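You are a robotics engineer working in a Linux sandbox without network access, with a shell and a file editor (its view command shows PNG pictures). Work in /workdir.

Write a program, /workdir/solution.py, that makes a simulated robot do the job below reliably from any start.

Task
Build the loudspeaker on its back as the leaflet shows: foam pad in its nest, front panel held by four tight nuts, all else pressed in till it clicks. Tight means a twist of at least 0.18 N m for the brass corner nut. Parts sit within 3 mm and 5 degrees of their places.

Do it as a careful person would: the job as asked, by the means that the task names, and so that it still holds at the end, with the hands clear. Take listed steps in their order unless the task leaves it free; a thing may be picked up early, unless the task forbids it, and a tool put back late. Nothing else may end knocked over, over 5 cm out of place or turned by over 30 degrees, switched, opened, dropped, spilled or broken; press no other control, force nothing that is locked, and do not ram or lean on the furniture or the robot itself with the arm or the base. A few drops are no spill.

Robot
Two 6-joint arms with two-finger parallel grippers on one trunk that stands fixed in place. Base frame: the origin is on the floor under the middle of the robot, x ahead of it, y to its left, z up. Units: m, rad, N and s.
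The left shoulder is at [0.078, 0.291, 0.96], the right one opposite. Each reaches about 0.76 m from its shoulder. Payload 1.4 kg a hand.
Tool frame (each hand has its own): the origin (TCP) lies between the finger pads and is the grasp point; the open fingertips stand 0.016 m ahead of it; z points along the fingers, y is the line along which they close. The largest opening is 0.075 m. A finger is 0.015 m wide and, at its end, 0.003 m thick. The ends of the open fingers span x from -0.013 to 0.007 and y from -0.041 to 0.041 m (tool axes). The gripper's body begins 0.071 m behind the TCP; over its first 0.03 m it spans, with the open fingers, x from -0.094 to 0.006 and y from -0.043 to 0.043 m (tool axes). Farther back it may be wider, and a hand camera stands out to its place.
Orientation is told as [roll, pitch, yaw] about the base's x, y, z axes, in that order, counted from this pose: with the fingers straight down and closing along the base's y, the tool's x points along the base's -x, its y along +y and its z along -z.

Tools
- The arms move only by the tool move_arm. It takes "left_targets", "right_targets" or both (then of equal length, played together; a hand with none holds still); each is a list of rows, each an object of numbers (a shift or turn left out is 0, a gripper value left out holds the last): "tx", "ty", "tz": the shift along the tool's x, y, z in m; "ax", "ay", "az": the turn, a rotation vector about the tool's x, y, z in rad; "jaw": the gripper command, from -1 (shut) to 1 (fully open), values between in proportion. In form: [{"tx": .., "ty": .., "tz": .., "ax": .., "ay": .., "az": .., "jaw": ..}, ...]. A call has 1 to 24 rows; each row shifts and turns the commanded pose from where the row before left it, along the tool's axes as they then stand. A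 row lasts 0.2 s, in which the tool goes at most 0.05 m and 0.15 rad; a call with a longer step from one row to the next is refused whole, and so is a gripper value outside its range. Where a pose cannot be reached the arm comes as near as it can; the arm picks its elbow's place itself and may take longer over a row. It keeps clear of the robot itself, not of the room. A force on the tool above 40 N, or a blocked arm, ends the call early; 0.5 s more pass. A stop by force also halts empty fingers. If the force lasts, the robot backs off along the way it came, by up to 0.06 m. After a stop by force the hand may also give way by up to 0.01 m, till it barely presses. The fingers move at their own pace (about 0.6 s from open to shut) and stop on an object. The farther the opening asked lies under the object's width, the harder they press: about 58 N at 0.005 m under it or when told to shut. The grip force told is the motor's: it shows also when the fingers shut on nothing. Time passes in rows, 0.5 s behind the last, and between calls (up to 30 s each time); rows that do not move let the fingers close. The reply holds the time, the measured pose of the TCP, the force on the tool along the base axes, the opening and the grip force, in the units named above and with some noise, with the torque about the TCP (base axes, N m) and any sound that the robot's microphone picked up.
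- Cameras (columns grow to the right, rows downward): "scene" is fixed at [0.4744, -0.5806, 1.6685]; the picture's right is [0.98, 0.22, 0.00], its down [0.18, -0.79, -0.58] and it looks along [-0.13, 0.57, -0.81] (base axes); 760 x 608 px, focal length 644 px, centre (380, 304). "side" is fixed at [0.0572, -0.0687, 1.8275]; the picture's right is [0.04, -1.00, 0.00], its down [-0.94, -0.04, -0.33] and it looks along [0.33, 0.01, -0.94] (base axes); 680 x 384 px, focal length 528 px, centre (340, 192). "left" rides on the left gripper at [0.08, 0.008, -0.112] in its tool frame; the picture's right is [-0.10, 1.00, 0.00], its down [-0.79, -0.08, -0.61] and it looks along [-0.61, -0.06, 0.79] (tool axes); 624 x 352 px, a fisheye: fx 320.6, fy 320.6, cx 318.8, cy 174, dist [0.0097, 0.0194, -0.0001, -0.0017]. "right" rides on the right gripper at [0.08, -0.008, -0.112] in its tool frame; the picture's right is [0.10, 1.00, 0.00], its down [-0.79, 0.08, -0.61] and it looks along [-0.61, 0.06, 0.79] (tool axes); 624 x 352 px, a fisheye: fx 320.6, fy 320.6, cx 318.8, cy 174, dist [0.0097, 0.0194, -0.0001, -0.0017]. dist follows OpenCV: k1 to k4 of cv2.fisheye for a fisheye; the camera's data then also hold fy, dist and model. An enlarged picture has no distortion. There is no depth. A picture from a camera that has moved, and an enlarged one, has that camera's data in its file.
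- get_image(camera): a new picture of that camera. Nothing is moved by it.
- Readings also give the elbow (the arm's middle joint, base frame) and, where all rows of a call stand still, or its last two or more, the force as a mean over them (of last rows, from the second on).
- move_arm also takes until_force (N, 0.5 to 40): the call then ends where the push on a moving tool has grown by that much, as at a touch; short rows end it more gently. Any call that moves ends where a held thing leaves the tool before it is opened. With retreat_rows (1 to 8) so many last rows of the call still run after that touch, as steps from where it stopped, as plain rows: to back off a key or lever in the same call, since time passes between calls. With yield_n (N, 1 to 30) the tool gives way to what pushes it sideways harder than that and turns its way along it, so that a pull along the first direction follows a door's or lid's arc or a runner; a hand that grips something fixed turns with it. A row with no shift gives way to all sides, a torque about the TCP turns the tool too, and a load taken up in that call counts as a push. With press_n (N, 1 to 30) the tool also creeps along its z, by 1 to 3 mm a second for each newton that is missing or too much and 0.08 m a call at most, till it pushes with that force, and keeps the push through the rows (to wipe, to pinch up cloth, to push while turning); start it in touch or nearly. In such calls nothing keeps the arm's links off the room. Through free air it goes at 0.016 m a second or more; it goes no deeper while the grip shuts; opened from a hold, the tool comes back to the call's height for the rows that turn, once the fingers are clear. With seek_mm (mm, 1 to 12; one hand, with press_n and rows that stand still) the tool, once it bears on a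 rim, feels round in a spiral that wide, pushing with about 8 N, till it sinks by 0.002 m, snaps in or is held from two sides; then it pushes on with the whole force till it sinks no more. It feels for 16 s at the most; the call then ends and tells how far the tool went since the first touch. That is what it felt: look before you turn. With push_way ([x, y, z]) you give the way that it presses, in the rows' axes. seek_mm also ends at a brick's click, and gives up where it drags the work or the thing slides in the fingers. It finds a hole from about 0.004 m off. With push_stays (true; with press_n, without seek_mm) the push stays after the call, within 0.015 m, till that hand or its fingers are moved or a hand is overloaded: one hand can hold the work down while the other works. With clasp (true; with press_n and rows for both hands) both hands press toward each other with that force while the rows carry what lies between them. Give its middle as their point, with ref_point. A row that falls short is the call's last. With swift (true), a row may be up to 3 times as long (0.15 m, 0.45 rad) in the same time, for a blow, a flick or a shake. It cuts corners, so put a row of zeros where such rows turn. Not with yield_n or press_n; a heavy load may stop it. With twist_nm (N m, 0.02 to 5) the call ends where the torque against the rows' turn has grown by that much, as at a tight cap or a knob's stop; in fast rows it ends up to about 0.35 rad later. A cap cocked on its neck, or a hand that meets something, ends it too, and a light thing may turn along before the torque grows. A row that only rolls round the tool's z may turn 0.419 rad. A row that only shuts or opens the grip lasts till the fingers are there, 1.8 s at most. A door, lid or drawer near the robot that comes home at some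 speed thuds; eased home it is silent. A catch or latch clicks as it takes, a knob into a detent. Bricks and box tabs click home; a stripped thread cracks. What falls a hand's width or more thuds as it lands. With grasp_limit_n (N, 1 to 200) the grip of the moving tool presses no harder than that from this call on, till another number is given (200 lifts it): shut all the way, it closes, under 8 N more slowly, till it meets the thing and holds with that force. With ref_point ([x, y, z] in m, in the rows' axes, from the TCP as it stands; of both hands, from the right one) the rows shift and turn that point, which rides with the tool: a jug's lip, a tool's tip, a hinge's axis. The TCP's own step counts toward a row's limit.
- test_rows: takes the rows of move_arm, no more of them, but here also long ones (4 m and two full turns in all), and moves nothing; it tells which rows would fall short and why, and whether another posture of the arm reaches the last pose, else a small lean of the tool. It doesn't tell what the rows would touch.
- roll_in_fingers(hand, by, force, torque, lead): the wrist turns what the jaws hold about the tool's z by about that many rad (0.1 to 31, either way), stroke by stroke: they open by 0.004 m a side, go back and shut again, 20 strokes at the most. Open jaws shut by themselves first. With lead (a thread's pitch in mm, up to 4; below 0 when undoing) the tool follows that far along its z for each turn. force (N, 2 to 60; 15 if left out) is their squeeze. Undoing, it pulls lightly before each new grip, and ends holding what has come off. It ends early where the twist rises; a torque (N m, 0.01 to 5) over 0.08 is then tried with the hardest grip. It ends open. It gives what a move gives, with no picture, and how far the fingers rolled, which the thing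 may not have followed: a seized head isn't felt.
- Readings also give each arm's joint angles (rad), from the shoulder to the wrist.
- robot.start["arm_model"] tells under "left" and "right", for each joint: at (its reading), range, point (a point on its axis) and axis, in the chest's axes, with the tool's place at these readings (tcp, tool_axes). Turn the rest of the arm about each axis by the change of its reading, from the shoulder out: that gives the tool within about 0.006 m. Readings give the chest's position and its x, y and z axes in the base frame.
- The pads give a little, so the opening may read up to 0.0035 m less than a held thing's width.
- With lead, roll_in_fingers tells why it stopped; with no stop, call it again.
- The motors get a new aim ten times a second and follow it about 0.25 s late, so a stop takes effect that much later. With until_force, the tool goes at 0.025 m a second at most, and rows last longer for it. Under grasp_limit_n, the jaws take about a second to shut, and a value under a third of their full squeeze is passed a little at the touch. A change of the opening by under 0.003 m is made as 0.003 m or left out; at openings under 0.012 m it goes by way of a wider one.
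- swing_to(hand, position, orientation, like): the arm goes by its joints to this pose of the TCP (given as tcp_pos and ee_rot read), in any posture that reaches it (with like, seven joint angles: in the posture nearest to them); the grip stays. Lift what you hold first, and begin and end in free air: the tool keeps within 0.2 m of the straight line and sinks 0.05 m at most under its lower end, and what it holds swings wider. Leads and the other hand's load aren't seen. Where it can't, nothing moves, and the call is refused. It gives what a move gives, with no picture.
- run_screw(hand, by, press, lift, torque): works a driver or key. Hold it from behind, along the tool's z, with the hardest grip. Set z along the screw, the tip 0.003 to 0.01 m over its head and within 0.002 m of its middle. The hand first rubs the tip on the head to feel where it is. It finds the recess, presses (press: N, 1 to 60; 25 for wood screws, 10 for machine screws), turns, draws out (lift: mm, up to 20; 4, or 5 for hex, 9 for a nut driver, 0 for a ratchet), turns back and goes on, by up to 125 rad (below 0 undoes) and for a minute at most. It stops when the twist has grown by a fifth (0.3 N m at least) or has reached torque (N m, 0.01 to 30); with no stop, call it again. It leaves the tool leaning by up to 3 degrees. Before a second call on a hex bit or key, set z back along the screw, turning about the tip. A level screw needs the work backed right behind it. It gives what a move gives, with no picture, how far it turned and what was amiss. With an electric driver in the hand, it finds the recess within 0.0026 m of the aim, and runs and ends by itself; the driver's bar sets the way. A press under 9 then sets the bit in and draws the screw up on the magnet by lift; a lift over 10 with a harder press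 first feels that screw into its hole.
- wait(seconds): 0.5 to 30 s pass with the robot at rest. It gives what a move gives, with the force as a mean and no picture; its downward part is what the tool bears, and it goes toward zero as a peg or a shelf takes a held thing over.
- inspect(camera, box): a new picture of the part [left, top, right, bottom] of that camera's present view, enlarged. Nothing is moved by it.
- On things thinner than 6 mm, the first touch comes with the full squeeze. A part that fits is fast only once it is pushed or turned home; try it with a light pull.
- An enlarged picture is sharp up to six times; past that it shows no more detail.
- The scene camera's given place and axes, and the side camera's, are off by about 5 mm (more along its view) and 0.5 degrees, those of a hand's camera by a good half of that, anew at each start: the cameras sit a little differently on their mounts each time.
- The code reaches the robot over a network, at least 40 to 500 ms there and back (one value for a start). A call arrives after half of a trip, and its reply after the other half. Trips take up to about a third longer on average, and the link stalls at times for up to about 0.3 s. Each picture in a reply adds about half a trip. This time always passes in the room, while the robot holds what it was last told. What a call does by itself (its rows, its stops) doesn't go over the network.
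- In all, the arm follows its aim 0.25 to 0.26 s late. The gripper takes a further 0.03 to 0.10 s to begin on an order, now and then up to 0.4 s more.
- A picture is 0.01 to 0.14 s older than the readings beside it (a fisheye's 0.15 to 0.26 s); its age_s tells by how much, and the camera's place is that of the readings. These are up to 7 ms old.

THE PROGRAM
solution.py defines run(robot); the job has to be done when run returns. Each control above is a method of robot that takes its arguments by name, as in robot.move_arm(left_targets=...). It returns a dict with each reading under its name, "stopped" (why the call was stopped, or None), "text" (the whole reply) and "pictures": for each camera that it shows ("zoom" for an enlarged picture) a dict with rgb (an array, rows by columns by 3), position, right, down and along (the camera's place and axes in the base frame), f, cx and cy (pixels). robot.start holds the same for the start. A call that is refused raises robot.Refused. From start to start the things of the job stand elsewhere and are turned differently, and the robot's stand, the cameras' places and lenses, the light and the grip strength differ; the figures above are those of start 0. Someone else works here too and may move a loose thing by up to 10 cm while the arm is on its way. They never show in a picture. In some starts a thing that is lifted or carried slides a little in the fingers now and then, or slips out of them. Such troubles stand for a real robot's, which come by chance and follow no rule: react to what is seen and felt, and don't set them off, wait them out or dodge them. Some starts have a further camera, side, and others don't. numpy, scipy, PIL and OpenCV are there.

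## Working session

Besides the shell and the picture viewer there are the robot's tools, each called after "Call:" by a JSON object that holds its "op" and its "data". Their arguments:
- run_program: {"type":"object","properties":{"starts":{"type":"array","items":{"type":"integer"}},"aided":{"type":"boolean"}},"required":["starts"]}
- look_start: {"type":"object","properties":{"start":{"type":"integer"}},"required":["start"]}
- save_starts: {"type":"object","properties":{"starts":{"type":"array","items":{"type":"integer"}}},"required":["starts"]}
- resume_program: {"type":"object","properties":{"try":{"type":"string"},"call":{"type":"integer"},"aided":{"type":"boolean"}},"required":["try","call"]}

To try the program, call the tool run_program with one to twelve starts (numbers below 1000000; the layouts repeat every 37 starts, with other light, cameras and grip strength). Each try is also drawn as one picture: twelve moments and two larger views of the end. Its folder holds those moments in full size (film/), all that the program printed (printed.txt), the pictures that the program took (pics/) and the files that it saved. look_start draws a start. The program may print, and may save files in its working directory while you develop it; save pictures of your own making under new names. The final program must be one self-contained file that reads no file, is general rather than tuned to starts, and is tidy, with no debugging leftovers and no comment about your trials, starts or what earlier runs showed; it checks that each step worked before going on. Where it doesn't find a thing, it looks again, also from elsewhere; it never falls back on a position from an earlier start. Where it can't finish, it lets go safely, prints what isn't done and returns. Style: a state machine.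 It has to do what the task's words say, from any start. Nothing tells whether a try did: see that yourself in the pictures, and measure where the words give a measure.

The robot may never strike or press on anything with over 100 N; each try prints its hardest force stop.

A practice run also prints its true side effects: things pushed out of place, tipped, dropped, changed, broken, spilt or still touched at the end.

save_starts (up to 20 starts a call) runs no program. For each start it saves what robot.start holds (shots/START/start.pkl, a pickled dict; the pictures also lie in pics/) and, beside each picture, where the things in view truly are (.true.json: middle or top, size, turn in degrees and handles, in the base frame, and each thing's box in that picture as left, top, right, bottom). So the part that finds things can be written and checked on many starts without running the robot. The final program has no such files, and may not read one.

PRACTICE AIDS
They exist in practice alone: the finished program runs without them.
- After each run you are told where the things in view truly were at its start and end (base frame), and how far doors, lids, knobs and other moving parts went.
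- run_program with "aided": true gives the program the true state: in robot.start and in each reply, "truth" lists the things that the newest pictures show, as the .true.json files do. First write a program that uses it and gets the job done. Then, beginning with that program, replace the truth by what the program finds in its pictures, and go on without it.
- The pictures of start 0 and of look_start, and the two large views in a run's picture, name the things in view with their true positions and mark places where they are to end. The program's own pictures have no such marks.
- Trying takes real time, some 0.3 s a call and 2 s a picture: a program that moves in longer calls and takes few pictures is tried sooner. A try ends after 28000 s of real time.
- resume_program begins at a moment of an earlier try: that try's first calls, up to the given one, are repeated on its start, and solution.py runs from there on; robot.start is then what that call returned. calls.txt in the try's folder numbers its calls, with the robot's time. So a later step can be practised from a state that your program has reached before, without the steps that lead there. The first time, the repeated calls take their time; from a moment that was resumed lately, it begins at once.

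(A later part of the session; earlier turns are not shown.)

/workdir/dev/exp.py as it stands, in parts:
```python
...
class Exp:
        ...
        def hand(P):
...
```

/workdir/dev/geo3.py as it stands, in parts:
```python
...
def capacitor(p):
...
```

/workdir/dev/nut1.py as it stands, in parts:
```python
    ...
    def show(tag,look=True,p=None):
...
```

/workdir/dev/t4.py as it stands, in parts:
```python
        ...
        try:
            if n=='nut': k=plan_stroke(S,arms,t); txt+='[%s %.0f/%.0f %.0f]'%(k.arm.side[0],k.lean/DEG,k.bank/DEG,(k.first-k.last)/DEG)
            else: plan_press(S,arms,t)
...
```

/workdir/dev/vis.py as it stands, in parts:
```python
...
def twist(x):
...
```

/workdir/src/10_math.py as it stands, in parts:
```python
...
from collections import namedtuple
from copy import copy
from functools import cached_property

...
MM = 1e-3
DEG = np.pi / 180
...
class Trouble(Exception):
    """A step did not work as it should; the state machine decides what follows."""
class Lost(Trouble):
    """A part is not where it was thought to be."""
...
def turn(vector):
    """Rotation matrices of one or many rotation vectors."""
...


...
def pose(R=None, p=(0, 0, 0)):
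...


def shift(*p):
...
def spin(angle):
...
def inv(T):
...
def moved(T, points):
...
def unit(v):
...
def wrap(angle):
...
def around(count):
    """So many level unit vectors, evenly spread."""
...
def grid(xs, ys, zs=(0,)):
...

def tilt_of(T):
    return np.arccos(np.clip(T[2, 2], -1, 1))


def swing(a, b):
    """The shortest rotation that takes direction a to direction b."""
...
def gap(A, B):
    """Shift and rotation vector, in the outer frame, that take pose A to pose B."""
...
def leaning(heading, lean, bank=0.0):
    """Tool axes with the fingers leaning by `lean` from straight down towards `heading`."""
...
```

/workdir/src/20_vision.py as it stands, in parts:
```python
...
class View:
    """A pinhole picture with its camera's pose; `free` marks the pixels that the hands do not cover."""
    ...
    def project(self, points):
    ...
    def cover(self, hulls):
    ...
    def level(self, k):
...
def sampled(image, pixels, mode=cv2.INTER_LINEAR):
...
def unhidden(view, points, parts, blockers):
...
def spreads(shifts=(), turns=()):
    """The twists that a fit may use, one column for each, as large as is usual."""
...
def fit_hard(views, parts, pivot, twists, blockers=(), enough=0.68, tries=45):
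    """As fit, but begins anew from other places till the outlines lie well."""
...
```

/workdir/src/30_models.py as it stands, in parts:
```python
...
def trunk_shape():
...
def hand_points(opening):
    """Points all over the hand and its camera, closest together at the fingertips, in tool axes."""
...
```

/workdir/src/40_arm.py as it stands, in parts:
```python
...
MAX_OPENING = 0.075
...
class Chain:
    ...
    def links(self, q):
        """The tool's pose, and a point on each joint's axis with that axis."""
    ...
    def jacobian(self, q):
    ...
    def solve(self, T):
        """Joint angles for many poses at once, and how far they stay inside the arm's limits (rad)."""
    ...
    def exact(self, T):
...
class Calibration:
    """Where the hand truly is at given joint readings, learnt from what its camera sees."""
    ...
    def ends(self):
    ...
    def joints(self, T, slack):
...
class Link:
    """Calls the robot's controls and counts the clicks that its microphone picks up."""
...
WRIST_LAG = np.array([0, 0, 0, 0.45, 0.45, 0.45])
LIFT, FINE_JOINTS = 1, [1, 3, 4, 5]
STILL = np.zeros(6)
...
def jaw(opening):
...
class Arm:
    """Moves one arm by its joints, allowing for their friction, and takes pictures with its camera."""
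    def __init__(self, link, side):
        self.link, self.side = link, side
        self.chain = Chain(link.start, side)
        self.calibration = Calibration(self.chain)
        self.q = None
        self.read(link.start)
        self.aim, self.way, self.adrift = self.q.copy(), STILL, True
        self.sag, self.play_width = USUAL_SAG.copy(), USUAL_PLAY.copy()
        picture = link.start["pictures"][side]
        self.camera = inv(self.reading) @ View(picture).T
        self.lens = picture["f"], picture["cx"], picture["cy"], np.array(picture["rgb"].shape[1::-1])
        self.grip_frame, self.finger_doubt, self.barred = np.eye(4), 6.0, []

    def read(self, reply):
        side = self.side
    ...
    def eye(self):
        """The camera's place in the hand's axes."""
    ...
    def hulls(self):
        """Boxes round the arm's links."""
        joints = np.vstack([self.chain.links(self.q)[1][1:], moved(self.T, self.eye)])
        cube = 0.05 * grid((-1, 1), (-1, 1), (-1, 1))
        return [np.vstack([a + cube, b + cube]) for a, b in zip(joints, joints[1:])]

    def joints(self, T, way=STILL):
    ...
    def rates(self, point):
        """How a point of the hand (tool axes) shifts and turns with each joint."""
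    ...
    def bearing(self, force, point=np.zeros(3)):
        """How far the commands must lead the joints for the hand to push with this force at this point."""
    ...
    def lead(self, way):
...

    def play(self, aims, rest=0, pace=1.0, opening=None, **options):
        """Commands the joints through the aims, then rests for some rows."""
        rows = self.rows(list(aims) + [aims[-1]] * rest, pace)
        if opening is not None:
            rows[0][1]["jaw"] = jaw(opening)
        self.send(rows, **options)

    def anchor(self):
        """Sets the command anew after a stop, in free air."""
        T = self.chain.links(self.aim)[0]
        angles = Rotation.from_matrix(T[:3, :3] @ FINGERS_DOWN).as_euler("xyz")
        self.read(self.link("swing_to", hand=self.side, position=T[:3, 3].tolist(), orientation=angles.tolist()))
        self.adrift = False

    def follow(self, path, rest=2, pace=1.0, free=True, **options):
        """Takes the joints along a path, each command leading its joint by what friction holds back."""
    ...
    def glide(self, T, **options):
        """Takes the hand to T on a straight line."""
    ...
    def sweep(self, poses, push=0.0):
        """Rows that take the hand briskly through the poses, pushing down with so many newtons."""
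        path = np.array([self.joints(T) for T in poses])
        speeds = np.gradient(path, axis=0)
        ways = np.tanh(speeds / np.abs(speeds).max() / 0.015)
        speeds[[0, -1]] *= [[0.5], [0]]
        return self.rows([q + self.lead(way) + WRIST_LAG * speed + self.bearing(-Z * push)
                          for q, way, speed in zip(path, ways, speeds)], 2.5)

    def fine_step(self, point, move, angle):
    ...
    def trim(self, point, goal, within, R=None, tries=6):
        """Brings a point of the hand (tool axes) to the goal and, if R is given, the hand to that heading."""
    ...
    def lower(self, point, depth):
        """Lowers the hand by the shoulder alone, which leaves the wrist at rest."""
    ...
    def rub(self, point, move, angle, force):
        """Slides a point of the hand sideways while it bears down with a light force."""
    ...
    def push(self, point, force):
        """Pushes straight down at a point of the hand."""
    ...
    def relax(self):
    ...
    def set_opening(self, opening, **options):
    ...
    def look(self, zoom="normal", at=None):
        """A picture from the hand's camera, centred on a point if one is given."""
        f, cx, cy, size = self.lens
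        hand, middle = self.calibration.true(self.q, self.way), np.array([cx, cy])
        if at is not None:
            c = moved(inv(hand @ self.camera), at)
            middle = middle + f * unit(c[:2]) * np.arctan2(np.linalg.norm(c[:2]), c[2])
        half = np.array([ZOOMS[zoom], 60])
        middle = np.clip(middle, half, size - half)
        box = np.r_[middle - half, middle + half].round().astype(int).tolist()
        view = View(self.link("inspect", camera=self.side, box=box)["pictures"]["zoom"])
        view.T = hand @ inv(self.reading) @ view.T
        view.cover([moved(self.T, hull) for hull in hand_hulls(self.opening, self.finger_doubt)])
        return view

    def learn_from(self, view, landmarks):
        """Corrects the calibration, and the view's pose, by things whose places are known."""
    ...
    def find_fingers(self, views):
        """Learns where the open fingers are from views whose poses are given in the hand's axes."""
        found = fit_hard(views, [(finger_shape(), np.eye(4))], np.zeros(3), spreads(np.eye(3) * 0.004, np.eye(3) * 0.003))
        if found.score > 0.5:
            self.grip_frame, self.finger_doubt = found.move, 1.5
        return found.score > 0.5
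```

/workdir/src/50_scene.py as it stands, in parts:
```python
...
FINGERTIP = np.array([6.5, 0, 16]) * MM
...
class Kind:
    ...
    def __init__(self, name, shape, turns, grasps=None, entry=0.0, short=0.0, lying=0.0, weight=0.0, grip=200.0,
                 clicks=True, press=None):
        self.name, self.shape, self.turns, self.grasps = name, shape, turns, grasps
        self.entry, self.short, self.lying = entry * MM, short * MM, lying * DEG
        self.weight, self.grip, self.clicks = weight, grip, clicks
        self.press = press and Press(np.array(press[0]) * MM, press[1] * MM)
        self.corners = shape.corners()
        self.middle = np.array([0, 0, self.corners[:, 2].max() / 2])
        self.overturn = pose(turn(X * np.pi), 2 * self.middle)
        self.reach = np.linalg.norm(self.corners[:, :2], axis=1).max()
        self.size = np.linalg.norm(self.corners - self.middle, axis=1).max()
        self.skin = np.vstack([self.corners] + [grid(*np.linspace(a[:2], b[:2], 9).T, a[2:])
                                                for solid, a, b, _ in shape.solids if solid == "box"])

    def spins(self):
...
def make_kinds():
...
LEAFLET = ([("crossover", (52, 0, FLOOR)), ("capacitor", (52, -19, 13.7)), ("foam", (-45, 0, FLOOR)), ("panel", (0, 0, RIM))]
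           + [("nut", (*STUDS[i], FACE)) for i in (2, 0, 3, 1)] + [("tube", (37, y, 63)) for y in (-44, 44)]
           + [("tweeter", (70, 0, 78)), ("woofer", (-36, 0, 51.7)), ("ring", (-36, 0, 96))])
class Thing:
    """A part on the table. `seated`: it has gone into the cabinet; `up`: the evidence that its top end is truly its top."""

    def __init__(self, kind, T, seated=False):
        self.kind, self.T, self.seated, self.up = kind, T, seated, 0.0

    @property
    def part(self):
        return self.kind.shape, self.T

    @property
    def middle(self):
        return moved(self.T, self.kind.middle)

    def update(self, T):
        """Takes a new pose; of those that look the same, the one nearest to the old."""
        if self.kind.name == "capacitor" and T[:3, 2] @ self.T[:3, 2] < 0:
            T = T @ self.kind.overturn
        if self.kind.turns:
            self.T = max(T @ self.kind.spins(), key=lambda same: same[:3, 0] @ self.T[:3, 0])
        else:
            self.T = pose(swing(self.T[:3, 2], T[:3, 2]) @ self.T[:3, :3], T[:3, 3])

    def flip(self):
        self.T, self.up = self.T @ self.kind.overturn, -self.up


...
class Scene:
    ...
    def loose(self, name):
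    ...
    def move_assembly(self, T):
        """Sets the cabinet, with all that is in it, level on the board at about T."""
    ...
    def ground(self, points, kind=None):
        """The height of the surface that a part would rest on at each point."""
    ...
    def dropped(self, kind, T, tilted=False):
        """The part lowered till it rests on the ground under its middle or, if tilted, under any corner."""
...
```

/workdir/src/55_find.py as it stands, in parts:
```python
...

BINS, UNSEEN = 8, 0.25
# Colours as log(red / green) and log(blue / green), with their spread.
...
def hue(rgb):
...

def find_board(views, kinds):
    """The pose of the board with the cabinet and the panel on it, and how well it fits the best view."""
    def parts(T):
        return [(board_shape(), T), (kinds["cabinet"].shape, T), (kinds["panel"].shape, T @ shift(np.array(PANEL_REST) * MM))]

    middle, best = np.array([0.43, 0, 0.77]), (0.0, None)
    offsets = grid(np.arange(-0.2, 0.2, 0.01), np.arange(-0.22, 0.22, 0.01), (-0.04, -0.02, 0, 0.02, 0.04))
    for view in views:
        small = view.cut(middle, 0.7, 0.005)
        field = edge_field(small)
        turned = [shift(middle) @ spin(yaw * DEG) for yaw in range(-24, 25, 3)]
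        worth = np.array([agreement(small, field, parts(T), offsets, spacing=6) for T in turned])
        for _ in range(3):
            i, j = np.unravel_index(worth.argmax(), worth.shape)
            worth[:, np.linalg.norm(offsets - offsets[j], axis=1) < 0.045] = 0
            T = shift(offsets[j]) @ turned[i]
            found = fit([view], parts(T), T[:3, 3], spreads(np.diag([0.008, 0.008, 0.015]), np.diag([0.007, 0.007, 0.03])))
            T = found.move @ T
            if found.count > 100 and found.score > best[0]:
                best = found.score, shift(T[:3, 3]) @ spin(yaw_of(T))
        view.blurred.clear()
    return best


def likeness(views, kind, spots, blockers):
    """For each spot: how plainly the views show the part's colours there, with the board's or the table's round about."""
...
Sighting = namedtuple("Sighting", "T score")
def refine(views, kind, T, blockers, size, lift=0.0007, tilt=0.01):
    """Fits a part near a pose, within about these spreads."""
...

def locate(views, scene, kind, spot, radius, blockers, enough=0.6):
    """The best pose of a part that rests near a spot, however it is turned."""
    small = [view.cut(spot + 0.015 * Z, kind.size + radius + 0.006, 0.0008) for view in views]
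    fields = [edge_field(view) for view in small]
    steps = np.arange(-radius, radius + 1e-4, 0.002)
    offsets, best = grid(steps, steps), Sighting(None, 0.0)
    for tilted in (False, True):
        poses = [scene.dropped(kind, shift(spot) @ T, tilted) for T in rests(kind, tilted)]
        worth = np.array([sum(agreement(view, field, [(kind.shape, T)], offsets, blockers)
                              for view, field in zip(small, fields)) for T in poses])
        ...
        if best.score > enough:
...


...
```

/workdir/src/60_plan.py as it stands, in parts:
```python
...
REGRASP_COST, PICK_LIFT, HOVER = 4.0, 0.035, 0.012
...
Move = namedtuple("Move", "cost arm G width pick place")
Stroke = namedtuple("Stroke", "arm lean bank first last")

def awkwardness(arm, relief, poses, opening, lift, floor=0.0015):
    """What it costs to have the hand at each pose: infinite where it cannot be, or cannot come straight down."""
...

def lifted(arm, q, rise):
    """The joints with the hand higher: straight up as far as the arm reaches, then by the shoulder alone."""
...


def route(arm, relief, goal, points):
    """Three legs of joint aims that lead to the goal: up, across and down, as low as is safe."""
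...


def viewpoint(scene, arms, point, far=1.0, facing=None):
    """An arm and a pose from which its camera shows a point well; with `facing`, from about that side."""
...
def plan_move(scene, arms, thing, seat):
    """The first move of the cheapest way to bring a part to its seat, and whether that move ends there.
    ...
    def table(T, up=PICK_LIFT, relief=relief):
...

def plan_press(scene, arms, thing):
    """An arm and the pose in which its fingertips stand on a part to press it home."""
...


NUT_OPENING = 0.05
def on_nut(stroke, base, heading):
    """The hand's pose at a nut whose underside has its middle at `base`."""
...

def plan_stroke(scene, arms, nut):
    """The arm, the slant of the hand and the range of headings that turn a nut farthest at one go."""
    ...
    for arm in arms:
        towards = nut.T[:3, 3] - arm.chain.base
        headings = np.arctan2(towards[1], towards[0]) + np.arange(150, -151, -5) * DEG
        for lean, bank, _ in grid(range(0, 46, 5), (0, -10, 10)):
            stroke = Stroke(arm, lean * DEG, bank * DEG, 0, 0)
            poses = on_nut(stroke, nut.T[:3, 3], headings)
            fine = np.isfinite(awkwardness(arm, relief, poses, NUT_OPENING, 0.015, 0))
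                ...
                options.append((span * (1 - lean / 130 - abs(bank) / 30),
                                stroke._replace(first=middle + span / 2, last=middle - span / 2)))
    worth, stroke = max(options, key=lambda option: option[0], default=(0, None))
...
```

```bash
cd /workdir; python3 - <<'EOF'
def sub(path, old, new, count=1):
    s=open(path).read(); assert old in s, (path, old); open(path,'w').write(s.replace(old,new,count))
A='src/40_arm.py'
sub(A,'''        self.link, self.side = link, side
''','''        self.link, self.side, self.sign = link, side, 1 if side == "left" else -1
''')
sub(A,'''self.grip_frame, self.finger_doubt, self.barred = np.eye(4), 6.0, []
''','''self.grip_frame, self.finger_doubt, self.barred = np.eye(4), 6.0, []
        self.held, self.H = None, None
''')
sub(A,'''        joints = np.vstack([self.chain.links(self.q)[1][1:], moved(self.T, self.eye)])
''','''        joints = np.vstack([self.chain.links(self.q)[1][1:], moved(self.T, [self.eye, -0.04 * (X + Z)])])
''')
sub(A,'''    def play(self, aims, rest=0, pace=1.0, opening=None, **options):
        """Commands the joints through the aims, then rests for some rows."""
        rows = self.rows(list(aims) + [aims[-1]] * rest, pace)
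        if opening is not None:
            rows[0][1]["jaw"] = jaw(opening)
''','''    def play(self, aims, rest=0, pace=1.0, opening=None, then=None, **options):
        """Commands the joints through the aims, then rests; the fingers go to `opening` at first and `then` in the rest."""
        rows = self.rows(list(aims) + [aims[-1]] * rest, pace)
        if opening is not None:
            rows[0][1]["jaw"] = jaw(opening)
        if then is not None:
            rows[-rest][1].update(jaw=jaw(then), tx=1e-5)
''')
sub(A,'''        self.read(self.link("swing_to", hand=self.side, position=T[:3, 3].tolist(), orientation=angles.tolist()))
''','''        self.read(self.link("swing_to", hand=self.side, position=T[:3, 3].tolist(), orientation=angles.tolist(),
                            like=np.insert(self.aim, 2, 0).tolist()))
''')
sub(A,'''        """Rows that take the hand briskly through the poses, pushing down with so many newtons."""''','''        """Aims that take the hand briskly through the poses, pushing down with so many newtons."""''')
sub(A,'''        return self.rows([q + self.lead(way) + WRIST_LAG * speed + self.bearing(-Z * push)
                          for q, way, speed in zip(path, ways, speeds)], 2.5)
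''','''        return [q + self.lead(way) + WRIST_LAG * speed + self.bearing(-Z * push) for q, way, speed in zip(path, ways, speeds)]

    def lifted(self, q, height):
        """The joints with the hand higher: straight up as far as the arm reaches, then by the shoulder alone."""
        T, heights = self.chain.links(q)[0], np.linspace(height, 0, 9)
        straight = heights[np.argmax(np.r_[self.chain.solve(shift(np.outer(heights[:-1], Z)) @ T)[1] > 0.02, True])]
        q = self.chain.exact(shift(0, 0, straight) @ T) if straight else q.copy()
        q[LIFT] += (height - straight) / self.chain.jacobian(q)[1][2, LIFT]
        return q

    def rise(self, height):
        self.follow([self.lifted(self.q, height * part) for part in (0.25, 0.5, 0.75, 1)], pace=0.5)
        if self.adrift:
            self.anchor()
''')
sub(A,'''        view.T = hand @ inv(self.reading) @ view.T
''','''        view.in_hand = inv(self.reading) @ view.T
        view.T = hand @ view.in_hand
''')
sub(A,'''        """Learns where the open fingers are from views whose poses are given in the hand's axes."""
''','''        """Learns where the fingers are from views that show them open."""
        views = [copy(view) for view in views]
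        for view in views:
            view.T, view.free, view.blurred = view.in_hand, np.ones_like(view.free), {}
''')
P='src/60_plan.py'
s=open(P).read(); a=s.index('def lifted'); b=s.index('def route'); s=s[:a]+s[b:]
s=s.replace('lifted(arm, q,','arm.lifted(q,'); open(P,'w').write(s)
sub('src/50_scene.py','''        self.skin =''','''        self.zoom = "close" if self.size < 0.04 else "normal" if self.size < 0.1 else "wide"
        self.skin =''')
sub('src/50_scene.py','''    """A part on the table. `seated`: it has gone into the cabinet; `up`: the evidence that its top end is truly its top."""

    def __init__(self, kind, T, seated=False):
        self.kind, self.T, self.seated, self.up = kind, T, seated, 0.0
''','''    """A part on the table. `seated`: it has gone into the cabinet; `up`: the evidence that its top end is truly its top."""

    def __init__(self, kind, T, seated=False):
        self.kind, self.T, self.seated, self.up, self.failures = kind, T, seated, 0.0, 0
''')
sub('src/50_scene.py','''    @property
    def assembly(self):''','''    def add(self, kind, T):
        thing = self.panel if kind is self.panel.kind else Thing(kind, T)
        thing.T = T
        self.things.append(thing)

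    def under(self, point, kind):
        """The place on the ground under a point."""
        return np.r_[point[:2], self.ground(point, kind)]

    @property
    def assembly(self):''')
F='src/55_find.py'
sub(F,'def find_board(views, kinds):','def find_board(views, kinds, tilt):')
sub(F,'np.diag([0.007, 0.007, 0.03])','np.diag([tilt, tilt, 0.03])')
sub(F,'''def locate(''','''def track(view, thing, blockers, pivot, shifts, turns):
    """Fits a part that may have moved by these spreads (one in each row) or, if that fits plainly better, by more."""
    part = view.cut(thing.middle, thing.kind.size + 0.025)
    near, far = (fit([part], [thing.part], pivot, spreads(scale * shifts, scale * turns), blockers) for scale in (1, 4))
    found, scale = (far, 4) if far.score > near.score + 0.05 and far.count > 0.8 * near.count else (near, 1)
    # A part's apparent size tells its distance only roughly, so what was known before counts along the line of sight.
    sight, firmness = thing.middle - view.eye, np.linalg.inv(scale ** 2 * shifts.T @ shifts)
    step = moved(found.move, pivot) - pivot
    back = sight @ firmness @ step / (sight @ firmness @ sight + (thing.kind.size / OUTLINE_ERROR) ** 2)
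    return Sighting(shift(-back * sight) @ found.move @ thing.T, found.score if found.count > 15 else 0.0)


def silver_end(view, capacitor, blockers):
    """Evidence that the capacitor's top end is the silver one (above 0) or the plain blue one (below 0)."""
    evidence = 0.0
    for sign, z in ((1, 32), (-1, 0)):
        points = moved(capacitor.T, (np.vstack([2 * around(4), 4 * around(8)]) + z * Z) * MM)
        facing = sign * capacitor.T[:3, 2] @ unit(view.eye - points.mean(0))
        if facing > 0.5 and unhidden(view, points, [], blockers).mean() > 0.9:
            blue = np.median(hue(sampled(view.level(1), view.project(points)[None]))[..., 1])
            evidence += sign * facing * np.clip((0.18 - blue) / 0.15, -1, 1)
    return evidence


def locate(''')
sub(F,'BINS, UNSEEN = 8, 0.25','BINS, UNSEEN, OUTLINE_ERROR = 8, 0.25, 0.15 * MM')
EOF
cat > src/65_bench.py <<'EOF'


# ---------------------------------------------------------------- getting about and looking

PARKED = np.array([0.22, 0.52, 1.03])
# Where the left hand looks over the board from: mm from the board's middle, then heading, lean and bank in degrees.
OUTLOOKS = [(-60, 60, 200, -20, 5, 0), (0, 20, 150, 0, 25, 0), (-20, -40, 160, 10, 20, 10), (-130, 90, 140, 0, 10, 0),
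            (10, 120, 150, -50, 30, 10), (-70, 170, 170, -60, 0, 0), (-70, 200, 160, -120, -12, 0),
            (-20, 270, 150, -75, 15, -15), (-110, 290, 190, 10, -10, 0), (-60, 400, 170, 20, -10, 0)]
SEARCH_ORDER = ("panel", "woofer", "ring", "foam", "crossover", "tweeter", "tube", "capacitor", "nut")
SEEN = 0.3


class Bench:
    """Both arms, and what they know of the table."""

    def __init__(self, robot):
        self.link, self.kinds = Link(robot), make_kinds()
        self.arms = [Arm(self.link, side) for side in ("left", "right")]
        self.fixed = {name: self.fixed_view(picture) for name, picture in robot.start["pictures"].items()
                      if name not in ("left", "right")}
        self.scene, self.arm, self.goal, self.mirages = None, self.arms[0], np.eye(4), []

    def go(self, arm, T, opening=None):
        """Takes a hand, with what it holds, to a pose by a free way."""
        self.arm, self.goal, goal = arm, T, arm.joints(T)
        points = hand_points(max(arm.opening, opening or 0))
        if arm.held:
            points = np.vstack([points, moved(arm.H, arm.held.kind.skin)])
        up, across, down = route(arm, self.scene.relief(arm.held), goal, points) if self.scene else ([], [goal], [])
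        if up:
            arm.follow(up, rest=0)
        arm.follow(across, rest=0 if down else 2, opening=opening)
        if arm.adrift:
            arm.anchor()
        if down:
            arm.follow(down)

    def park(self, *arms):
        for arm in arms:
            place = PARKED * [1, arm.sign, 1]
            T = pose(leaning(np.arctan2(*(place - arm.chain.base)[1::-1]), 5 * DEG), place)
            if np.abs(arm.joints(T) - arm.q).max() > 0.15:
                self.go(arm, T)

    def travel(self, arm, T, opening=None):
        self.park(*(other for other in self.arms if other is not arm))
        self.go(arm, T, opening)

    def fixed_view(self, picture):
        view = View(picture)
        view.cover([hull for arm in self.arms for hull in arm.hulls()] + [hull for hull, _ in trunk_shape().hulls()])
        return view

    def find_board(self):
        """Finds the board with the fixed cameras or, failing that, with those of the hands."""
        self.scene = None
        self.park(*self.arms)
        views = [self.fixed_view(self.link("get_image", camera=name)["pictures"][name]) for name in self.fixed]
        score, board = find_board(views + list(self.fixed.values()), self.kinds, 0.007)
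        for arm in self.arms:
            if score < 0.6:
                self.travel(arm, pose(leaning(-0.3 * arm.sign, 0), (0.38, 0.1 * arm.sign, 1.04)))
                score, board = max((score, board), find_board([arm.look("wide")], self.kinds, 0.05), key=lambda x: x[0])
        if score < 0.4:
            raise Trouble("the work board is not to be seen")
        self.scene = Scene(self.kinds, board)

    def outlooks(self, arm):
        """Takes a hand over its half of the board, and yields a picture from each place."""
        relief = self.scene.relief()
        changes = grid((0, -30, 30, -60, 60), (0, 10, -10, 20), (0, 30))
        for x, y, z, heading, lean, bank in OUTLOOKS:
            places = (np.array([x, y * arm.sign, z]) + changes * [1, 0, 1]) * MM
            poses = self.scene.board @ pose(leaning(heading * arm.sign * DEG, (lean + changes[:, 1]) * DEG,
                                                    bank * arm.sign * DEG), places)
            cost = awkwardness(arm, relief, poses, MAX_OPENING, 0.02) + np.abs(changes) @ (0.03, 0.1, 0.03)
            if np.isfinite(cost.min()):
                try:
                    self.travel(arm, poses[cost.argmin()], MAX_OPENING)
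                except OutOfReach:
                    arm.barred.append(self.goal)
                else:
                    yield arm.look("wide")

    def calibrate(self):
        """Learns where each hand truly is by the board and the cabinet, and returns the pictures taken for it."""
        views, landmarks = [], self.scene.parts()
        for arm in self.arms:
            arm.calibration, arm.grip_frame, arm.finger_doubt = Calibration(arm.chain), np.eye(4), 6.0
            taken = [(view, arm.learn_from(view, landmarks)) for view in self.outlooks(arm)]
            if sum(good for _, good in taken) < 4:
                raise Trouble(f"the {arm.side} camera does not make out the cabinet")
            arm.find_fingers([view for view, _ in taken[:5]])
            views += [view for view, _ in taken]
        self.scene.trunk = trunk_shape(), shift(np.mean([arm.calibration.ends()[0][:3, 3] for arm in self.arms], 0))
        return views

    def tiles(self):
        """Enlarged pictures of the table from those fixed cameras that show the cabinet."""
        self.park(*self.arms)
        views, board = [], self.scene.board
        for name, whole in self.fixed.items():
            tiles = []
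            for y in (-0.28, 0, 0.28):
                pixels = whole.project(moved(board, [0, y, 0]) + 0.21 * around(16))
                box = np.clip([pixels.min(0), pixels.max(0)], 0, whole.free.shape[::-1]).round().astype(int)
                if np.diff(box, axis=0).min() > 40:
                    tiles.append(self.fixed_view(self.link("inspect", camera=name, box=box.ravel().tolist())["pictures"]["zoom"]))
            found = fit(tiles, self.scene.parts(), board[:3, 3], spreads(np.eye(3) * 0.01, np.eye(3) * 0.01))
            for tile in tiles if found.score > 0.5 else ():
                tile.T, tile.blurred = inv(found.move) @ tile.T, {}
                views.append(tile)
        return views

    def views_round(self, point):
        """Pictures of the surroundings of a point from above, one from each side."""
        views = []
        for side in (Y, -Y):
            arm, T = viewpoint(self.scene, self.arms, point, 2.0, unit(Z + 0.4 * side))
            self.travel(arm, T, MAX_OPENING)
            views.append(arm.look("wide", at=point))
        return views

    def take_stock(self, views, wanted):
        """Adds to the scene those of the wanted parts that it lacks and the views show."""
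        for name in SEARCH_ORDER:
            kind, missing = self.kinds[name], wanted.count(name) - len(self.scene.loose(name))
            if missing > 0:
                found = [T for T, _ in search(views, self.scene, kind, missing, self.scene.things)
                         if not any(other is kind and np.linalg.norm(moved(T, kind.middle) - place) < 0.01
                                    for other, place in self.mirages)]
                for T in found[:missing]:
                    self.scene.add(kind, T)

    def face(self, thing, facing=None):
        """Brings a camera close to a part, and returns that arm."""
        arm, T = viewpoint(self.scene, self.arms, thing.middle, np.clip(thing.kind.size / 0.045, 1, 1.5), facing)
        self.travel(arm, T, MAX_OPENING)
        return arm

    def examine(self, thing, facing=None):
        """Finds the pose of a loose part from close by."""
        scene, kind = self.scene, thing.kind
        view, others = self.face(thing, facing).look(kind.zoom, at=thing.middle), scene.parts(thing)
        found = refine([view], kind, thing.T, others, 0.003)
        if found.score < 0.6 or kind is not scene.panel.kind:
            found = max(found._replace(score=found.score - 0.03), locate([view], scene, kind, scene.under(thing.middle, kind), 0.014, others),
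                        key=lambda sighting: sighting.score)
        if found.score < SEEN or likeness([view], kind, scene.under(moved(found.T, kind.middle), kind)[None], [])[0] < 0.05:
            raise Lost(f"the {kind.name} is not where it was")
        self.note(thing, found.T, view)

    def note(self, thing, T, view):
        thing.update(T)
        if thing.kind.name == "capacitor":
            thing.up += silver_end(view, thing, self.scene.parts(thing))
            if thing.up < 0:
                thing.flip()

    def sight_resting(self, arm, thing, lift=0.0005, tilt=0.008):
        """Corrects the pose of a part from where the hand is; tells whether the part is there."""
        view = arm.look(thing.kind.zoom, at=thing.middle)
        found = track(view, thing, self.scene.parts(thing), thing.middle, np.diag([0.001, 0.001, lift]),
                      np.diag([tilt, tilt, min(0.0012 / thing.kind.reach, 0.05)]))
        if found.score > SEEN:
            self.note(thing, found.T, view)
        return found.score > SEEN

    def sight_held(self, arm):
        """Corrects the pose of the part in the fingers, where it may have slid."""
        thing, T = arm.held, arm.T
        thing.T = T @ arm.H
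        shifts = np.array([0.0003 * unit(np.cross(Z, T[:3, 1])), 0.0005 * T[:3, 1], 0.001 * Z])
        found = track(arm.look(thing.kind.zoom, at=thing.middle), thing, self.scene.parts(thing), T[:3, 3], shifts,
                      (T[:3, :3] * [0.01, 0.03, 0.01]).T)
        if found.score > 0.2:
            thing.update(found.T)
            arm.H = inv(T) @ thing.T

    def sight_cabinet(self, arm, point):
        """Finds the cabinet anew round a point of it, and returns its pose as this arm sees it."""
        scene, view = self.scene, arm.look("normal", at=point)
        parts, others = [thing.part for thing in scene.assembly], scene.parts(*scene.assembly)
        found = fit([view], parts, point, spreads(np.diag([0.002, 0.002, 0.001]), np.diag([0.004, 0.004, 0.01])), others)
        if found.score < 0.55:
            wider = fit_hard([view], parts, point, spreads(np.diag([0.01, 0.01, 0.002]), np.diag([0.005, 0.005, 0.05])),
                             others, 0.55, 9)
            found = wider if wider.score > found.score + 0.05 else found
        if found.score < 0.35:
            raise Trouble("the cabinet is not where it was")
        T = found.move @ scene.cabinet.T
        scene.move_assembly(T)
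        return T
EOF
cat > src/70_builder.py <<'EOF'


# ---------------------------------------------------------------- the state machine

State = Enum("State", "SURVEY CHOOSE SEARCH LOOK PLAN PICK SET_DOWN INSERT CHECK PRESS SCREW TIGHTEN RECOVER FINISH DONE")
MAX_TROUBLES, MAX_STATES = 14, 120
PRESS_FORCES = (4, 9, 15, 21, 27, 32)
RUNNING_GRIP, SEATING_TWIST, TIGHT_TWIST = 14, 0.15, 0.33
FREE_THREAD = 0.006


class Step:
    """A step of the leaflet, and how it has gone so far."""

    def __init__(self, name, seat):
        self.name, self.seat = name, shift(np.array(seat) * MM)
        self.troubles = self.states = self.searches = self.presses = self.deliveries = self.false_stops = 0
        self.clicks, self.last_seen, self.stroke, self.unconfirmed = None, None, None, False


class Builder:
    """Each state is a method that does one thing, checks it and returns the next state."""

    def __init__(self, robot):
        self.bench, self.steps = Bench(robot), [Step(*step) for step in LEAFLET]
        self.thing = self.move = self.trouble = None
        self.final = self.aside = self.surveyed = False

    @property
    def scene(self):
        return self.bench.scene

    @property
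    def step(self):
        return self.steps[0]

    @property
    def seat(self):
        return self.scene.cabinet.T @ self.step.seat

    @property
    def clicked(self):
        return self.thing.kind.clicks and self.step.clicks is not None and self.bench.link.clicks > self.step.clicks

    def run(self, state=State.SURVEY):
        while state is not State.DONE:
            try:
                state = self.enter(state)
            except Exception as trouble:
                self.trouble, state = trouble, State.RECOVER
                self.step.troubles += 1

    def enter(self, state):
        if self.steps:
            self.step.states += 1
            if self.step.states > MAX_STATES or self.step.troubles > MAX_TROUBLES:
                state = State.FINISH
        return getattr(self, state.name.lower())()

    def survey(self):
        """Finds the board, learns where the hands truly are, and finds the parts."""
        self.bench.find_board()
        views = self.bench.calibrate()
        self.bench.take_stock(views + self.bench.tiles(), [step.name for step in self.steps])
        self.surveyed = True
        return State.CHOOSE

    def choose(self):
        """Takes up the leaflet's next step with the handiest part for it."""
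        if not self.steps:
            return State.FINISH
        things = self.scene.loose(self.step.name)
        if not things:
            return State.SEARCH
        self.thing = min(things, key=lambda thing: thing.failures + np.linalg.norm(thing.middle - self.seat[:3, 3]))
        self.aside = False
        return State.LOOK

    def search(self):
        """Looks for a missing part: round the place where it was last seen, and next time all over the table."""
        bench, step = self.bench, self.step
        step.searches += 1
        if step.last_seen is not None and step.searches % 2:
            views = bench.views_round(step.last_seen)
        else:
            views = [view for arm in bench.arms for view in bench.outlooks(arm)] + bench.tiles()
            self.scene.things = [thing for thing in self.scene.things if thing.seated or thing is self.scene.panel]
            step.troubles += 2
            if step.searches > 3:
                bench.mirages.clear()
        bench.take_stock(views, [step.name for step in self.steps])
        return State.CHOOSE

    def look(self):
        """Finds how the part lies; of the capacitor also which end is the silver one."""
        thing = self.thing
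        try:
            self.bench.examine(thing)
            if thing.kind.name == "capacitor":
                bases = [arm.chain.base - thing.middle for arm in self.bench.arms]
                near = np.sign(thing.T[:3, 2] @ min(bases, key=np.linalg.norm))
                for end in (near * thing.T[:3, 2], -near * thing.T[:3, 2]):
                    if thing.up < 0.5:
                        self.bench.examine(thing, unit(end + 0.5 * Z))
        except Lost:
            self.scene.things.remove(thing)
            self.bench.mirages.append((thing.kind, thing.middle))
            self.step.last_seen = thing.middle
            return State.SEARCH
        return State.PLAN

    def plan(self):
        """Plans the part's next move. If there is none, another part is tried, or a neighbour is put aside."""
        thing = self.thing
        self.step.deliveries = self.step.presses = 0
        try:
            self.move, self.final = plan_move(self.scene, self.bench.arms, thing, None if self.aside else self.seat)
        except NoWay as trouble:
            thing.failures += 1
            self.trouble, self.step.troubles = trouble, self.step.troubles + 1
            near = [other for other in self.scene.things if not other.seated and other.failures < thing.failures
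                    and np.linalg.norm(other.middle - thing.middle) < other.kind.reach + 0.07]
            if self.aside or not near or any(other.failures < thing.failures for other in self.scene.loose(self.step.name)):
                return State.CHOOSE
            self.thing, self.aside = min(near, key=lambda other: np.linalg.norm(other.middle - thing.middle)), True
            return State.LOOK
        return State.PICK

    def pick(self):
        """Looks once more from just above the part, grips it and lifts it."""
        bench, thing, move, planned = self.bench, self.thing, self.move, self.thing.T
        arm, kind = move.arm, thing.kind
        bench.travel(arm, shift(0, 0, PICK_LIFT) @ move.pick.T, move.pick.opening)
        self.step.unconfirmed = not bench.sight_resting(arm, thing) and not self.step.unconfirmed
        T = bench.goal = thing.T @ inv(planned) @ move.pick.T
        change = gap(move.pick.T, T)
        if self.step.unconfirmed:
            return State.LOOK
        if np.linalg.norm(change[:3]) > 0.005 or np.linalg.norm(change[3:]) > 10 * DEG:
            return State.PLAN
        arm.glide(shift(0, 0, 0.012) @ T)
        arm.glide(T, pace=0.3)
        arm.trim(np.zeros(3), T[:3, 3], 0.0012, tries=3)
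        arm.set_opening(0, grasp_limit_n=kind.grip)
        if not 0.55 * move.width < arm.opening < move.width + 0.007:
            raise Trouble(f"the fingers missed the {kind.name}")
        thing.T = pinched(thing, move.G, arm.T)
        bench.sight_resting(arm, thing, tilt=0.02)
        arm.held, arm.H, arm.calibration.load = thing, inv(arm.T) @ thing.T, kind.weight
        arm.rise(PICK_LIFT)
        self.check_hold()
        return State.INSERT if self.final else State.SET_DOWN

    def check_hold(self):
        if self.move.arm.opening < 0.5 * self.move.width:
            raise Trouble(f"the {self.thing.kind.name} has slipped out of the fingers")

    def hand_for(self, T):
        """The hand's pose, as near as may be to the planned one, that puts the held part at T."""
        kind, H, planned = self.thing.kind, self.move.arm.H, self.move.place.T
        if kind.turns:
            return min(T @ kind.spins() @ inv(H), key=lambda hand: np.linalg.norm(gap(hand, planned)[3:]))
        R = swing((planned @ H)[:3, 2], T[:3, 2]) @ planned[:3, :3]
        return pose(R, moved(T, kind.middle) - R @ moved(H, kind.middle))

    def let_go(self):
        arm = self.move.arm
        arm.calibration.load = 0.0
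        arm.relax()
        self.thing.T, arm.held = arm.T @ arm.H, None
        arm.set_opening(self.move.place.opening, grasp_limit_n=200)
        arm.rise(0.03)

    def set_down(self):
        """Puts the part down, to take it anew or to have it out of the way."""
        arm, place = self.move.arm, self.move.place.T @ inv(self.move.G)
        self.bench.travel(arm, shift(0, 0, 0.02) @ self.hand_for(place))
        self.check_hold()
        self.bench.sight_held(arm)
        arm.glide(shift(0, 0, 0.005) @ self.hand_for(place))
        arm.glide(shift(0, 0, -0.002) @ self.hand_for(place), pace=0.15, free=False)
        self.let_go()
        return State.CHOOSE if self.aside else State.LOOK

    def insert(self):
        """Lines the held part up with its seat by sight, works it in and presses it home."""
        bench, step, kind, arm = self.bench, self.step, self.thing.kind, self.move.arm
        step.deliveries += 1
        step.clicks = bench.link.clicks
        bench.travel(arm, self.hand_for(shift(0, 0, kind.entry + HOVER) @ self.seat))
        self.check_hold()
        seat = self.sight_seat(arm)
        arm.glide(self.hand_for(shift(0, 0, kind.entry + 0.004) @ seat), pace=0.3)
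        seat, tip = self.sight_seat(arm), arm.H[:3, 3]
        arc = arm.rates(tip)[:3, LIFT]
        arm.trim(tip, seat[:3, 3] + kind.entry * Z + 0.0025 * arc / arc[2], 0.0005,
                 self.hand_for(seat)[:3, :3] if kind.turns else None)
        arm.lower(tip, min(0.007, kind.entry + 0.003))
        self.work_in(seat, max(kind.entry - 0.0035, 0.002))
        if kind.name != "nut":
            arm.glide(self.hand_for(shift(0, 0, kind.short) @ seat), pace=0.15, free=False)
            self.work_in(seat, kind.short + 0.0025)
            if not kind.short:
                self.bear_on(arm, tip, PRESS_FORCES if kind.clicks else (3,))
        self.let_go()
        return State.SCREW if kind.name == "nut" else State.CHECK

    def sight_seat(self, arm):
        if arm.held:
            self.bench.sight_held(arm)
        return self.bench.sight_cabinet(arm, self.seat[:3, 3]) @ self.step.seat

    def work_in(self, seat, height):
        """Rubs the held part to and fro over its seat, in a widening spiral, till it has sunk to that height."""
        arm, kind = self.move.arm, self.thing.kind
        for count in range(24):
            miss = seat[:3, 3] - moved(arm.T, arm.H[:3, 3])
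            if -miss[2] < height or self.clicked:
                return
            move = (miss + turn(Z * 2.4 * count) @ X * 0.0005 * np.sqrt(count)) * [1, 1, 0]
            angle = gap(arm.T, self.hand_for(seat))[5] + 0.0004 / kind.reach * (count % 3 - 1) if kind.turns else None
            arm.rub(arm.H[:3, 3], move + 0.0012 * unit(move), angle, 2 + count % 4 // 3 * 2)
        raise Trouble(f"the {kind.name} does not go in")

    def bear_on(self, arm, point, forces):
        """Pushes down harder and harder, till the part clicks or the hand slides off."""
        start = moved(arm.T, point)
        for force in forces:
            if self.clicked or np.linalg.norm(moved(arm.T, point) - start) > 0.007 + self.thing.kind.short + 0.0007 * force:
                break
            arm.push(point, force)
        arm.relax()

    def check(self):
        """A click tells that the part is home; without one, it is looked at."""
        thing, kind = self.thing, self.thing.kind
        if self.clicked:
            return self.done()
        arm = self.bench.face(thing)
        seat = self.sight_seat(arm)
        if not self.bench.sight_resting(arm, thing, lift=0.003, tilt=0.03):
            return State.LOOK
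        aside, above = np.linalg.norm((thing.middle - moved(seat, kind.middle))[:2]), thing.T[2, 3] - seat[2, 3]
        turned = min(np.linalg.norm(gap(T, thing.T)[3:]) for T in seat @ kind.spins()) if kind.turns else tilt_of(thing.T)
        if not kind.clicks and aside < 0.002 and above < 0.0015 and turned < 3 * DEG:
            return self.done()
        pressable = aside < 0.004 and above < kind.entry + 0.002 and turned < 15 * DEG
        return State.PRESS if pressable and self.step.presses < 3 else State.PLAN

    def press(self):
        """Presses the part home with the fingertips."""
        thing, kind = self.thing, self.thing.kind
        self.step.presses += 1
        arm, T = plan_press(self.scene, self.bench.arms, thing)
        self.bench.travel(arm, shift(0, 0, 0.015) @ T, kind.press.opening)
        before = self.seat
        T = self.sight_seat(arm) @ inv(before) @ T
        arm.glide(shift(0, 0, 0.003) @ T, pace=0.3)
        arm.trim(FINGERTIP, moved(T, FINGERTIP) + 0.002 * Z, 0.0008, tries=3)
        sunk = shift(0, 0, min(self.seat[2, 3] - thing.T[2, 3], 0))
        arm.glide(sunk @ T, pace=0.15, free=False)
        self.bear_on(arm, FINGERTIP, PRESS_FORCES if kind.clicks else (3, 6))
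        arm.rise(0.03)
        return State.CHECK

    def done(self):
        self.thing.T, self.thing.seated = self.seat, True
        self.steps.pop(0)
        return State.CHOOSE

    def sight_nut(self):
        """The pose of the nut's seat as the turning arm sees it, and how high the nut still stands above it."""
        nut, step = self.thing, self.step
        if step.stroke is None:
            nut.T = shift(0, 0, FREE_THREAD) @ self.seat
            step.stroke = plan_stroke(self.scene, self.bench.arms, nut, self.seat)
        stroke, arm = step.stroke, step.stroke.arm
        if arm is not self.bench.arm or np.linalg.norm(arm.T[:3, 3] - nut.middle) > 0.02:
            self.bench.travel(arm, on_nut(stroke, nut.T[:3, 3] + 0.012 * Z, stroke.middle), NUT_OPENING)
        seat = self.sight_seat(arm)
        T = shift(0, 0, nut.T[2, 3] - self.seat[2, 3]) @ seat
        found = refine([arm.look("close", at=nut.middle)], nut.kind, T, self.scene.parts(nut), 0.0003, 0.003)
        if found.score < SEEN:
            step.stroke = None
            raise Trouble("the nut is not on its stud")
        height = found.T[2, 3] - seat[2, 3]
        nut.T = shift(0, 0, height) @ self.seat
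        return seat, height

    def screw(self):
        """Runs the nut down with a few strokes of a light grip, till it bears on the panel."""
        seat, height = self.sight_nut()
        stroke, arm = self.step.stroke, self.step.stroke.arm
        if height > FREE_THREAD + 0.003:
            self.step.stroke = None
            return State.PLAN
        span = stroke.first - stroke.last
        for _ in range(int(np.clip(2.5 * 2 * np.pi / span, 3, 6))):
            base = seat[:3, 3] + max(height, 0) * Z
            back = nut_arc(stroke, base, heading_of(arm.T, stroke.middle), stroke.first, hop=0.004)
            arm.play([arm.q + arm.lead(STILL)] + arm.sweep(back), rest=3, pace=2.5, opening=NUT_OPENING, then=0.015,
                     swift=True, grasp_limit_n=RUNNING_GRIP)
            try:
                arm.play(arm.sweep(nut_arc(stroke, base, stroke.first, stroke.last), push=2 if height > 0.004 else 0.5),
                         pace=2.5, swift=True, twist_nm=SEATING_TWIST + 0.04 * self.step.false_stops)
            except OutOfReach:
                raise
            except Stopped:
                self.off_nut(arm)
                return State.TIGHTEN
            height -= span / (2 * np.pi) * MM
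        self.thing.T = shift(0, 0, max(height, 0)) @ self.seat
        arm.play([arm.q + arm.lead(STILL)], rest=1, opening=NUT_OPENING)
        return State.SCREW

    def off_nut(self, arm):
        arm.play([arm.q + arm.lead(STILL)], rest=1, opening=NUT_OPENING)
        arm.rise(0.022)

    def tighten(self):
        """Turns the nut slowly with the full grip. It is tight once it has twice stood the twist."""
        seat, height = self.sight_nut()
        stroke, arm = self.step.stroke, self.step.stroke.arm
        if height > 0.0015:
            self.step.false_stops += 1
            return State.SCREW
        half = min(22 * DEG, (stroke.first - stroke.last) / 2)
        poses = on_nut(stroke, seat[:3, 3], stroke.middle + np.linspace(half, -half, 22))
        for _ in range(2):
            arm.glide(shift(0, 0, 0.008) @ poses[0])
            arm.glide(poses[0], pace=0.3)
            arm.trim(np.zeros(3), poses[0][:3, 3], 0.0012, tries=3)
            arm.set_opening(0, grasp_limit_n=200)
            if not 0.017 < arm.opening < 0.026:
                raise Trouble("the fingers missed the nut")
            grip, tight = inv(poses[0]) @ arm.T, False
            try:
                arm.follow([arm.joints(T @ grip) for T in poses[1:]], rest=0, twist_nm=TIGHT_TWIST)
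            except Stopped as stop:
                tight = "torque" in str(stop)
            self.off_nut(arm)
            if not tight:
                return State.SCREW
        return self.done()

    def recover(self):
        """Backs the hand off after a trouble, and finds the state to go on from."""
        bench, arm, trouble = self.bench, self.bench.arm, self.trouble
        print(f"{self.step.name}: {trouble}")
        arm.read(bench.link("wait", seconds=1))
        if isinstance(trouble, OutOfReach):
            arm.barred.append(bench.goal)
            self.step.stroke = None
        if arm.held and arm.opening < 0.5 * self.move.width:
            arm.held.T = self.scene.dropped(arm.held.kind, arm.T @ arm.H)
            arm.held, arm.calibration.load = None, 0.0
        arm.relax()
        if not arm.held:
            arm.set_opening(arm.opening + 0.012, grasp_limit_n=200)
        arm.rise(0.03)
        if not self.surveyed:
            self.step.troubles += 3
            return State.SURVEY
        if arm.held:
            if not self.final or self.step.deliveries > 2 or isinstance(trouble, OutOfReach):
                self.move, self.final = self.move._replace(place=self.move.pick), False
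            return State.INSERT if self.final else State.SET_DOWN
        if self.thing not in self.scene.things or self.thing.seated:
            return State.CHOOSE
        if np.linalg.norm((self.thing.T - self.seat)[:2, 3]) < 0.005 and not self.aside:
            return State.SCREW if self.step.name == "nut" and "stud" not in str(trouble) else State.CHECK
        return State.LOOK

    def finish(self):
        """Lets go of what is still held, takes the hands clear and tells what is not done."""
        for arm in self.bench.arms:
            with suppress(Exception):
                if arm.held:
                    self.move = self.move._replace(place=self.move.pick)
                    self.set_down()
            with suppress(Exception):
                self.bench.park(arm)
        if self.steps:
            print(f"Not done: {', '.join(step.name for step in self.steps)} ({self.trouble})")
        else:
            print("The loudspeaker is built.")
        return State.DONE
EOF
cat > src/90_main.py <<'EOF'


def run(robot):
    Builder(robot).run()
EOF
python3 - <<'EOF'
def sub(path, old, new, count=1):
    s=open(path).read(); assert old in s, (path, old); open(path,'w').write(s.replace(old,new,count))
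M='/workdir/src/10_math.py'
sub(M,'from copy import copy\n','from contextlib import suppress\nfrom copy import copy\nfrom enum import Enum\n')
sub(M,'def tilt_of(T):','''def heading_of(T, near):
    """The heading of a hand, counted within half a turn of another."""
    return near + wrap(np.arctan2(-T[0, 1], T[1, 1]) - near)


def tilt_of(T):''')
P='/workdir/src/60_plan.py'
sub(P,'"arm lean bank first last"','"arm lean bank first middle last"')
sub(P,'def plan_stroke(scene, arms, nut):','''def nut_arc(stroke, base, first, last, hop=0.0):
    """Poses of the hand round a nut, one for each row, rising by `hop` in between."""
    parts = np.linspace(0, 1, 2 + int(abs(last - first) / np.interp(stroke.lean, (0, 0.6), (14 * DEG, 10 * DEG))))
    return shift(np.outer(hop * np.sin(np.pi * parts), Z)) @ on_nut(stroke, base, first + (last - first) * parts)


def plan_stroke(scene, arms, nut, seat):''')
sub(P,'towards = nut.T[:3, 3] - arm','towards = seat[:3, 3] - arm')
sub(P,'on_nut(stroke, nut.T[:3, 3], headings)','on_nut(stroke, seat[:3, 3], headings)')
sub(P,'bank * DEG, 0, 0)','bank * DEG, 0, 0, 0)')
sub(P,'first=middle + span / 2, last','first=middle + span / 2, middle=middle, last')
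sub(P,'def plan_press(','''def pinched(thing, G, hand):
    """The pose that a part takes when the pads shut on it at the grasp G: square between them, and in their middle."""
    T, across = thing.T, hand[:3, 1]
    if thing.kind.turns:
        own = min((T @ thing.kind.spins() @ G), key=lambda grasp: np.linalg.norm(gap(grasp, hand)[3:]))
    else:
        own = T @ spin(np.arctan2(*(T[:3, :3].T @ across)[1::-1]) - np.pi / 2) @ G
    angle = wrap(heading_of(hand, 0) - heading_of(own, 0))
    return shift(own[:3, 3] + across * (across @ (hand - own)[:3, 3])) @ spin(angle) @ shift(-own[:3, 3]) @ T


def plan_press(''')
sub('/workdir/dev/t4.py','plan_stroke(S,arms,t)','plan_stroke(S,arms,t,seat)')
EOF
```

```text
(no output)
```

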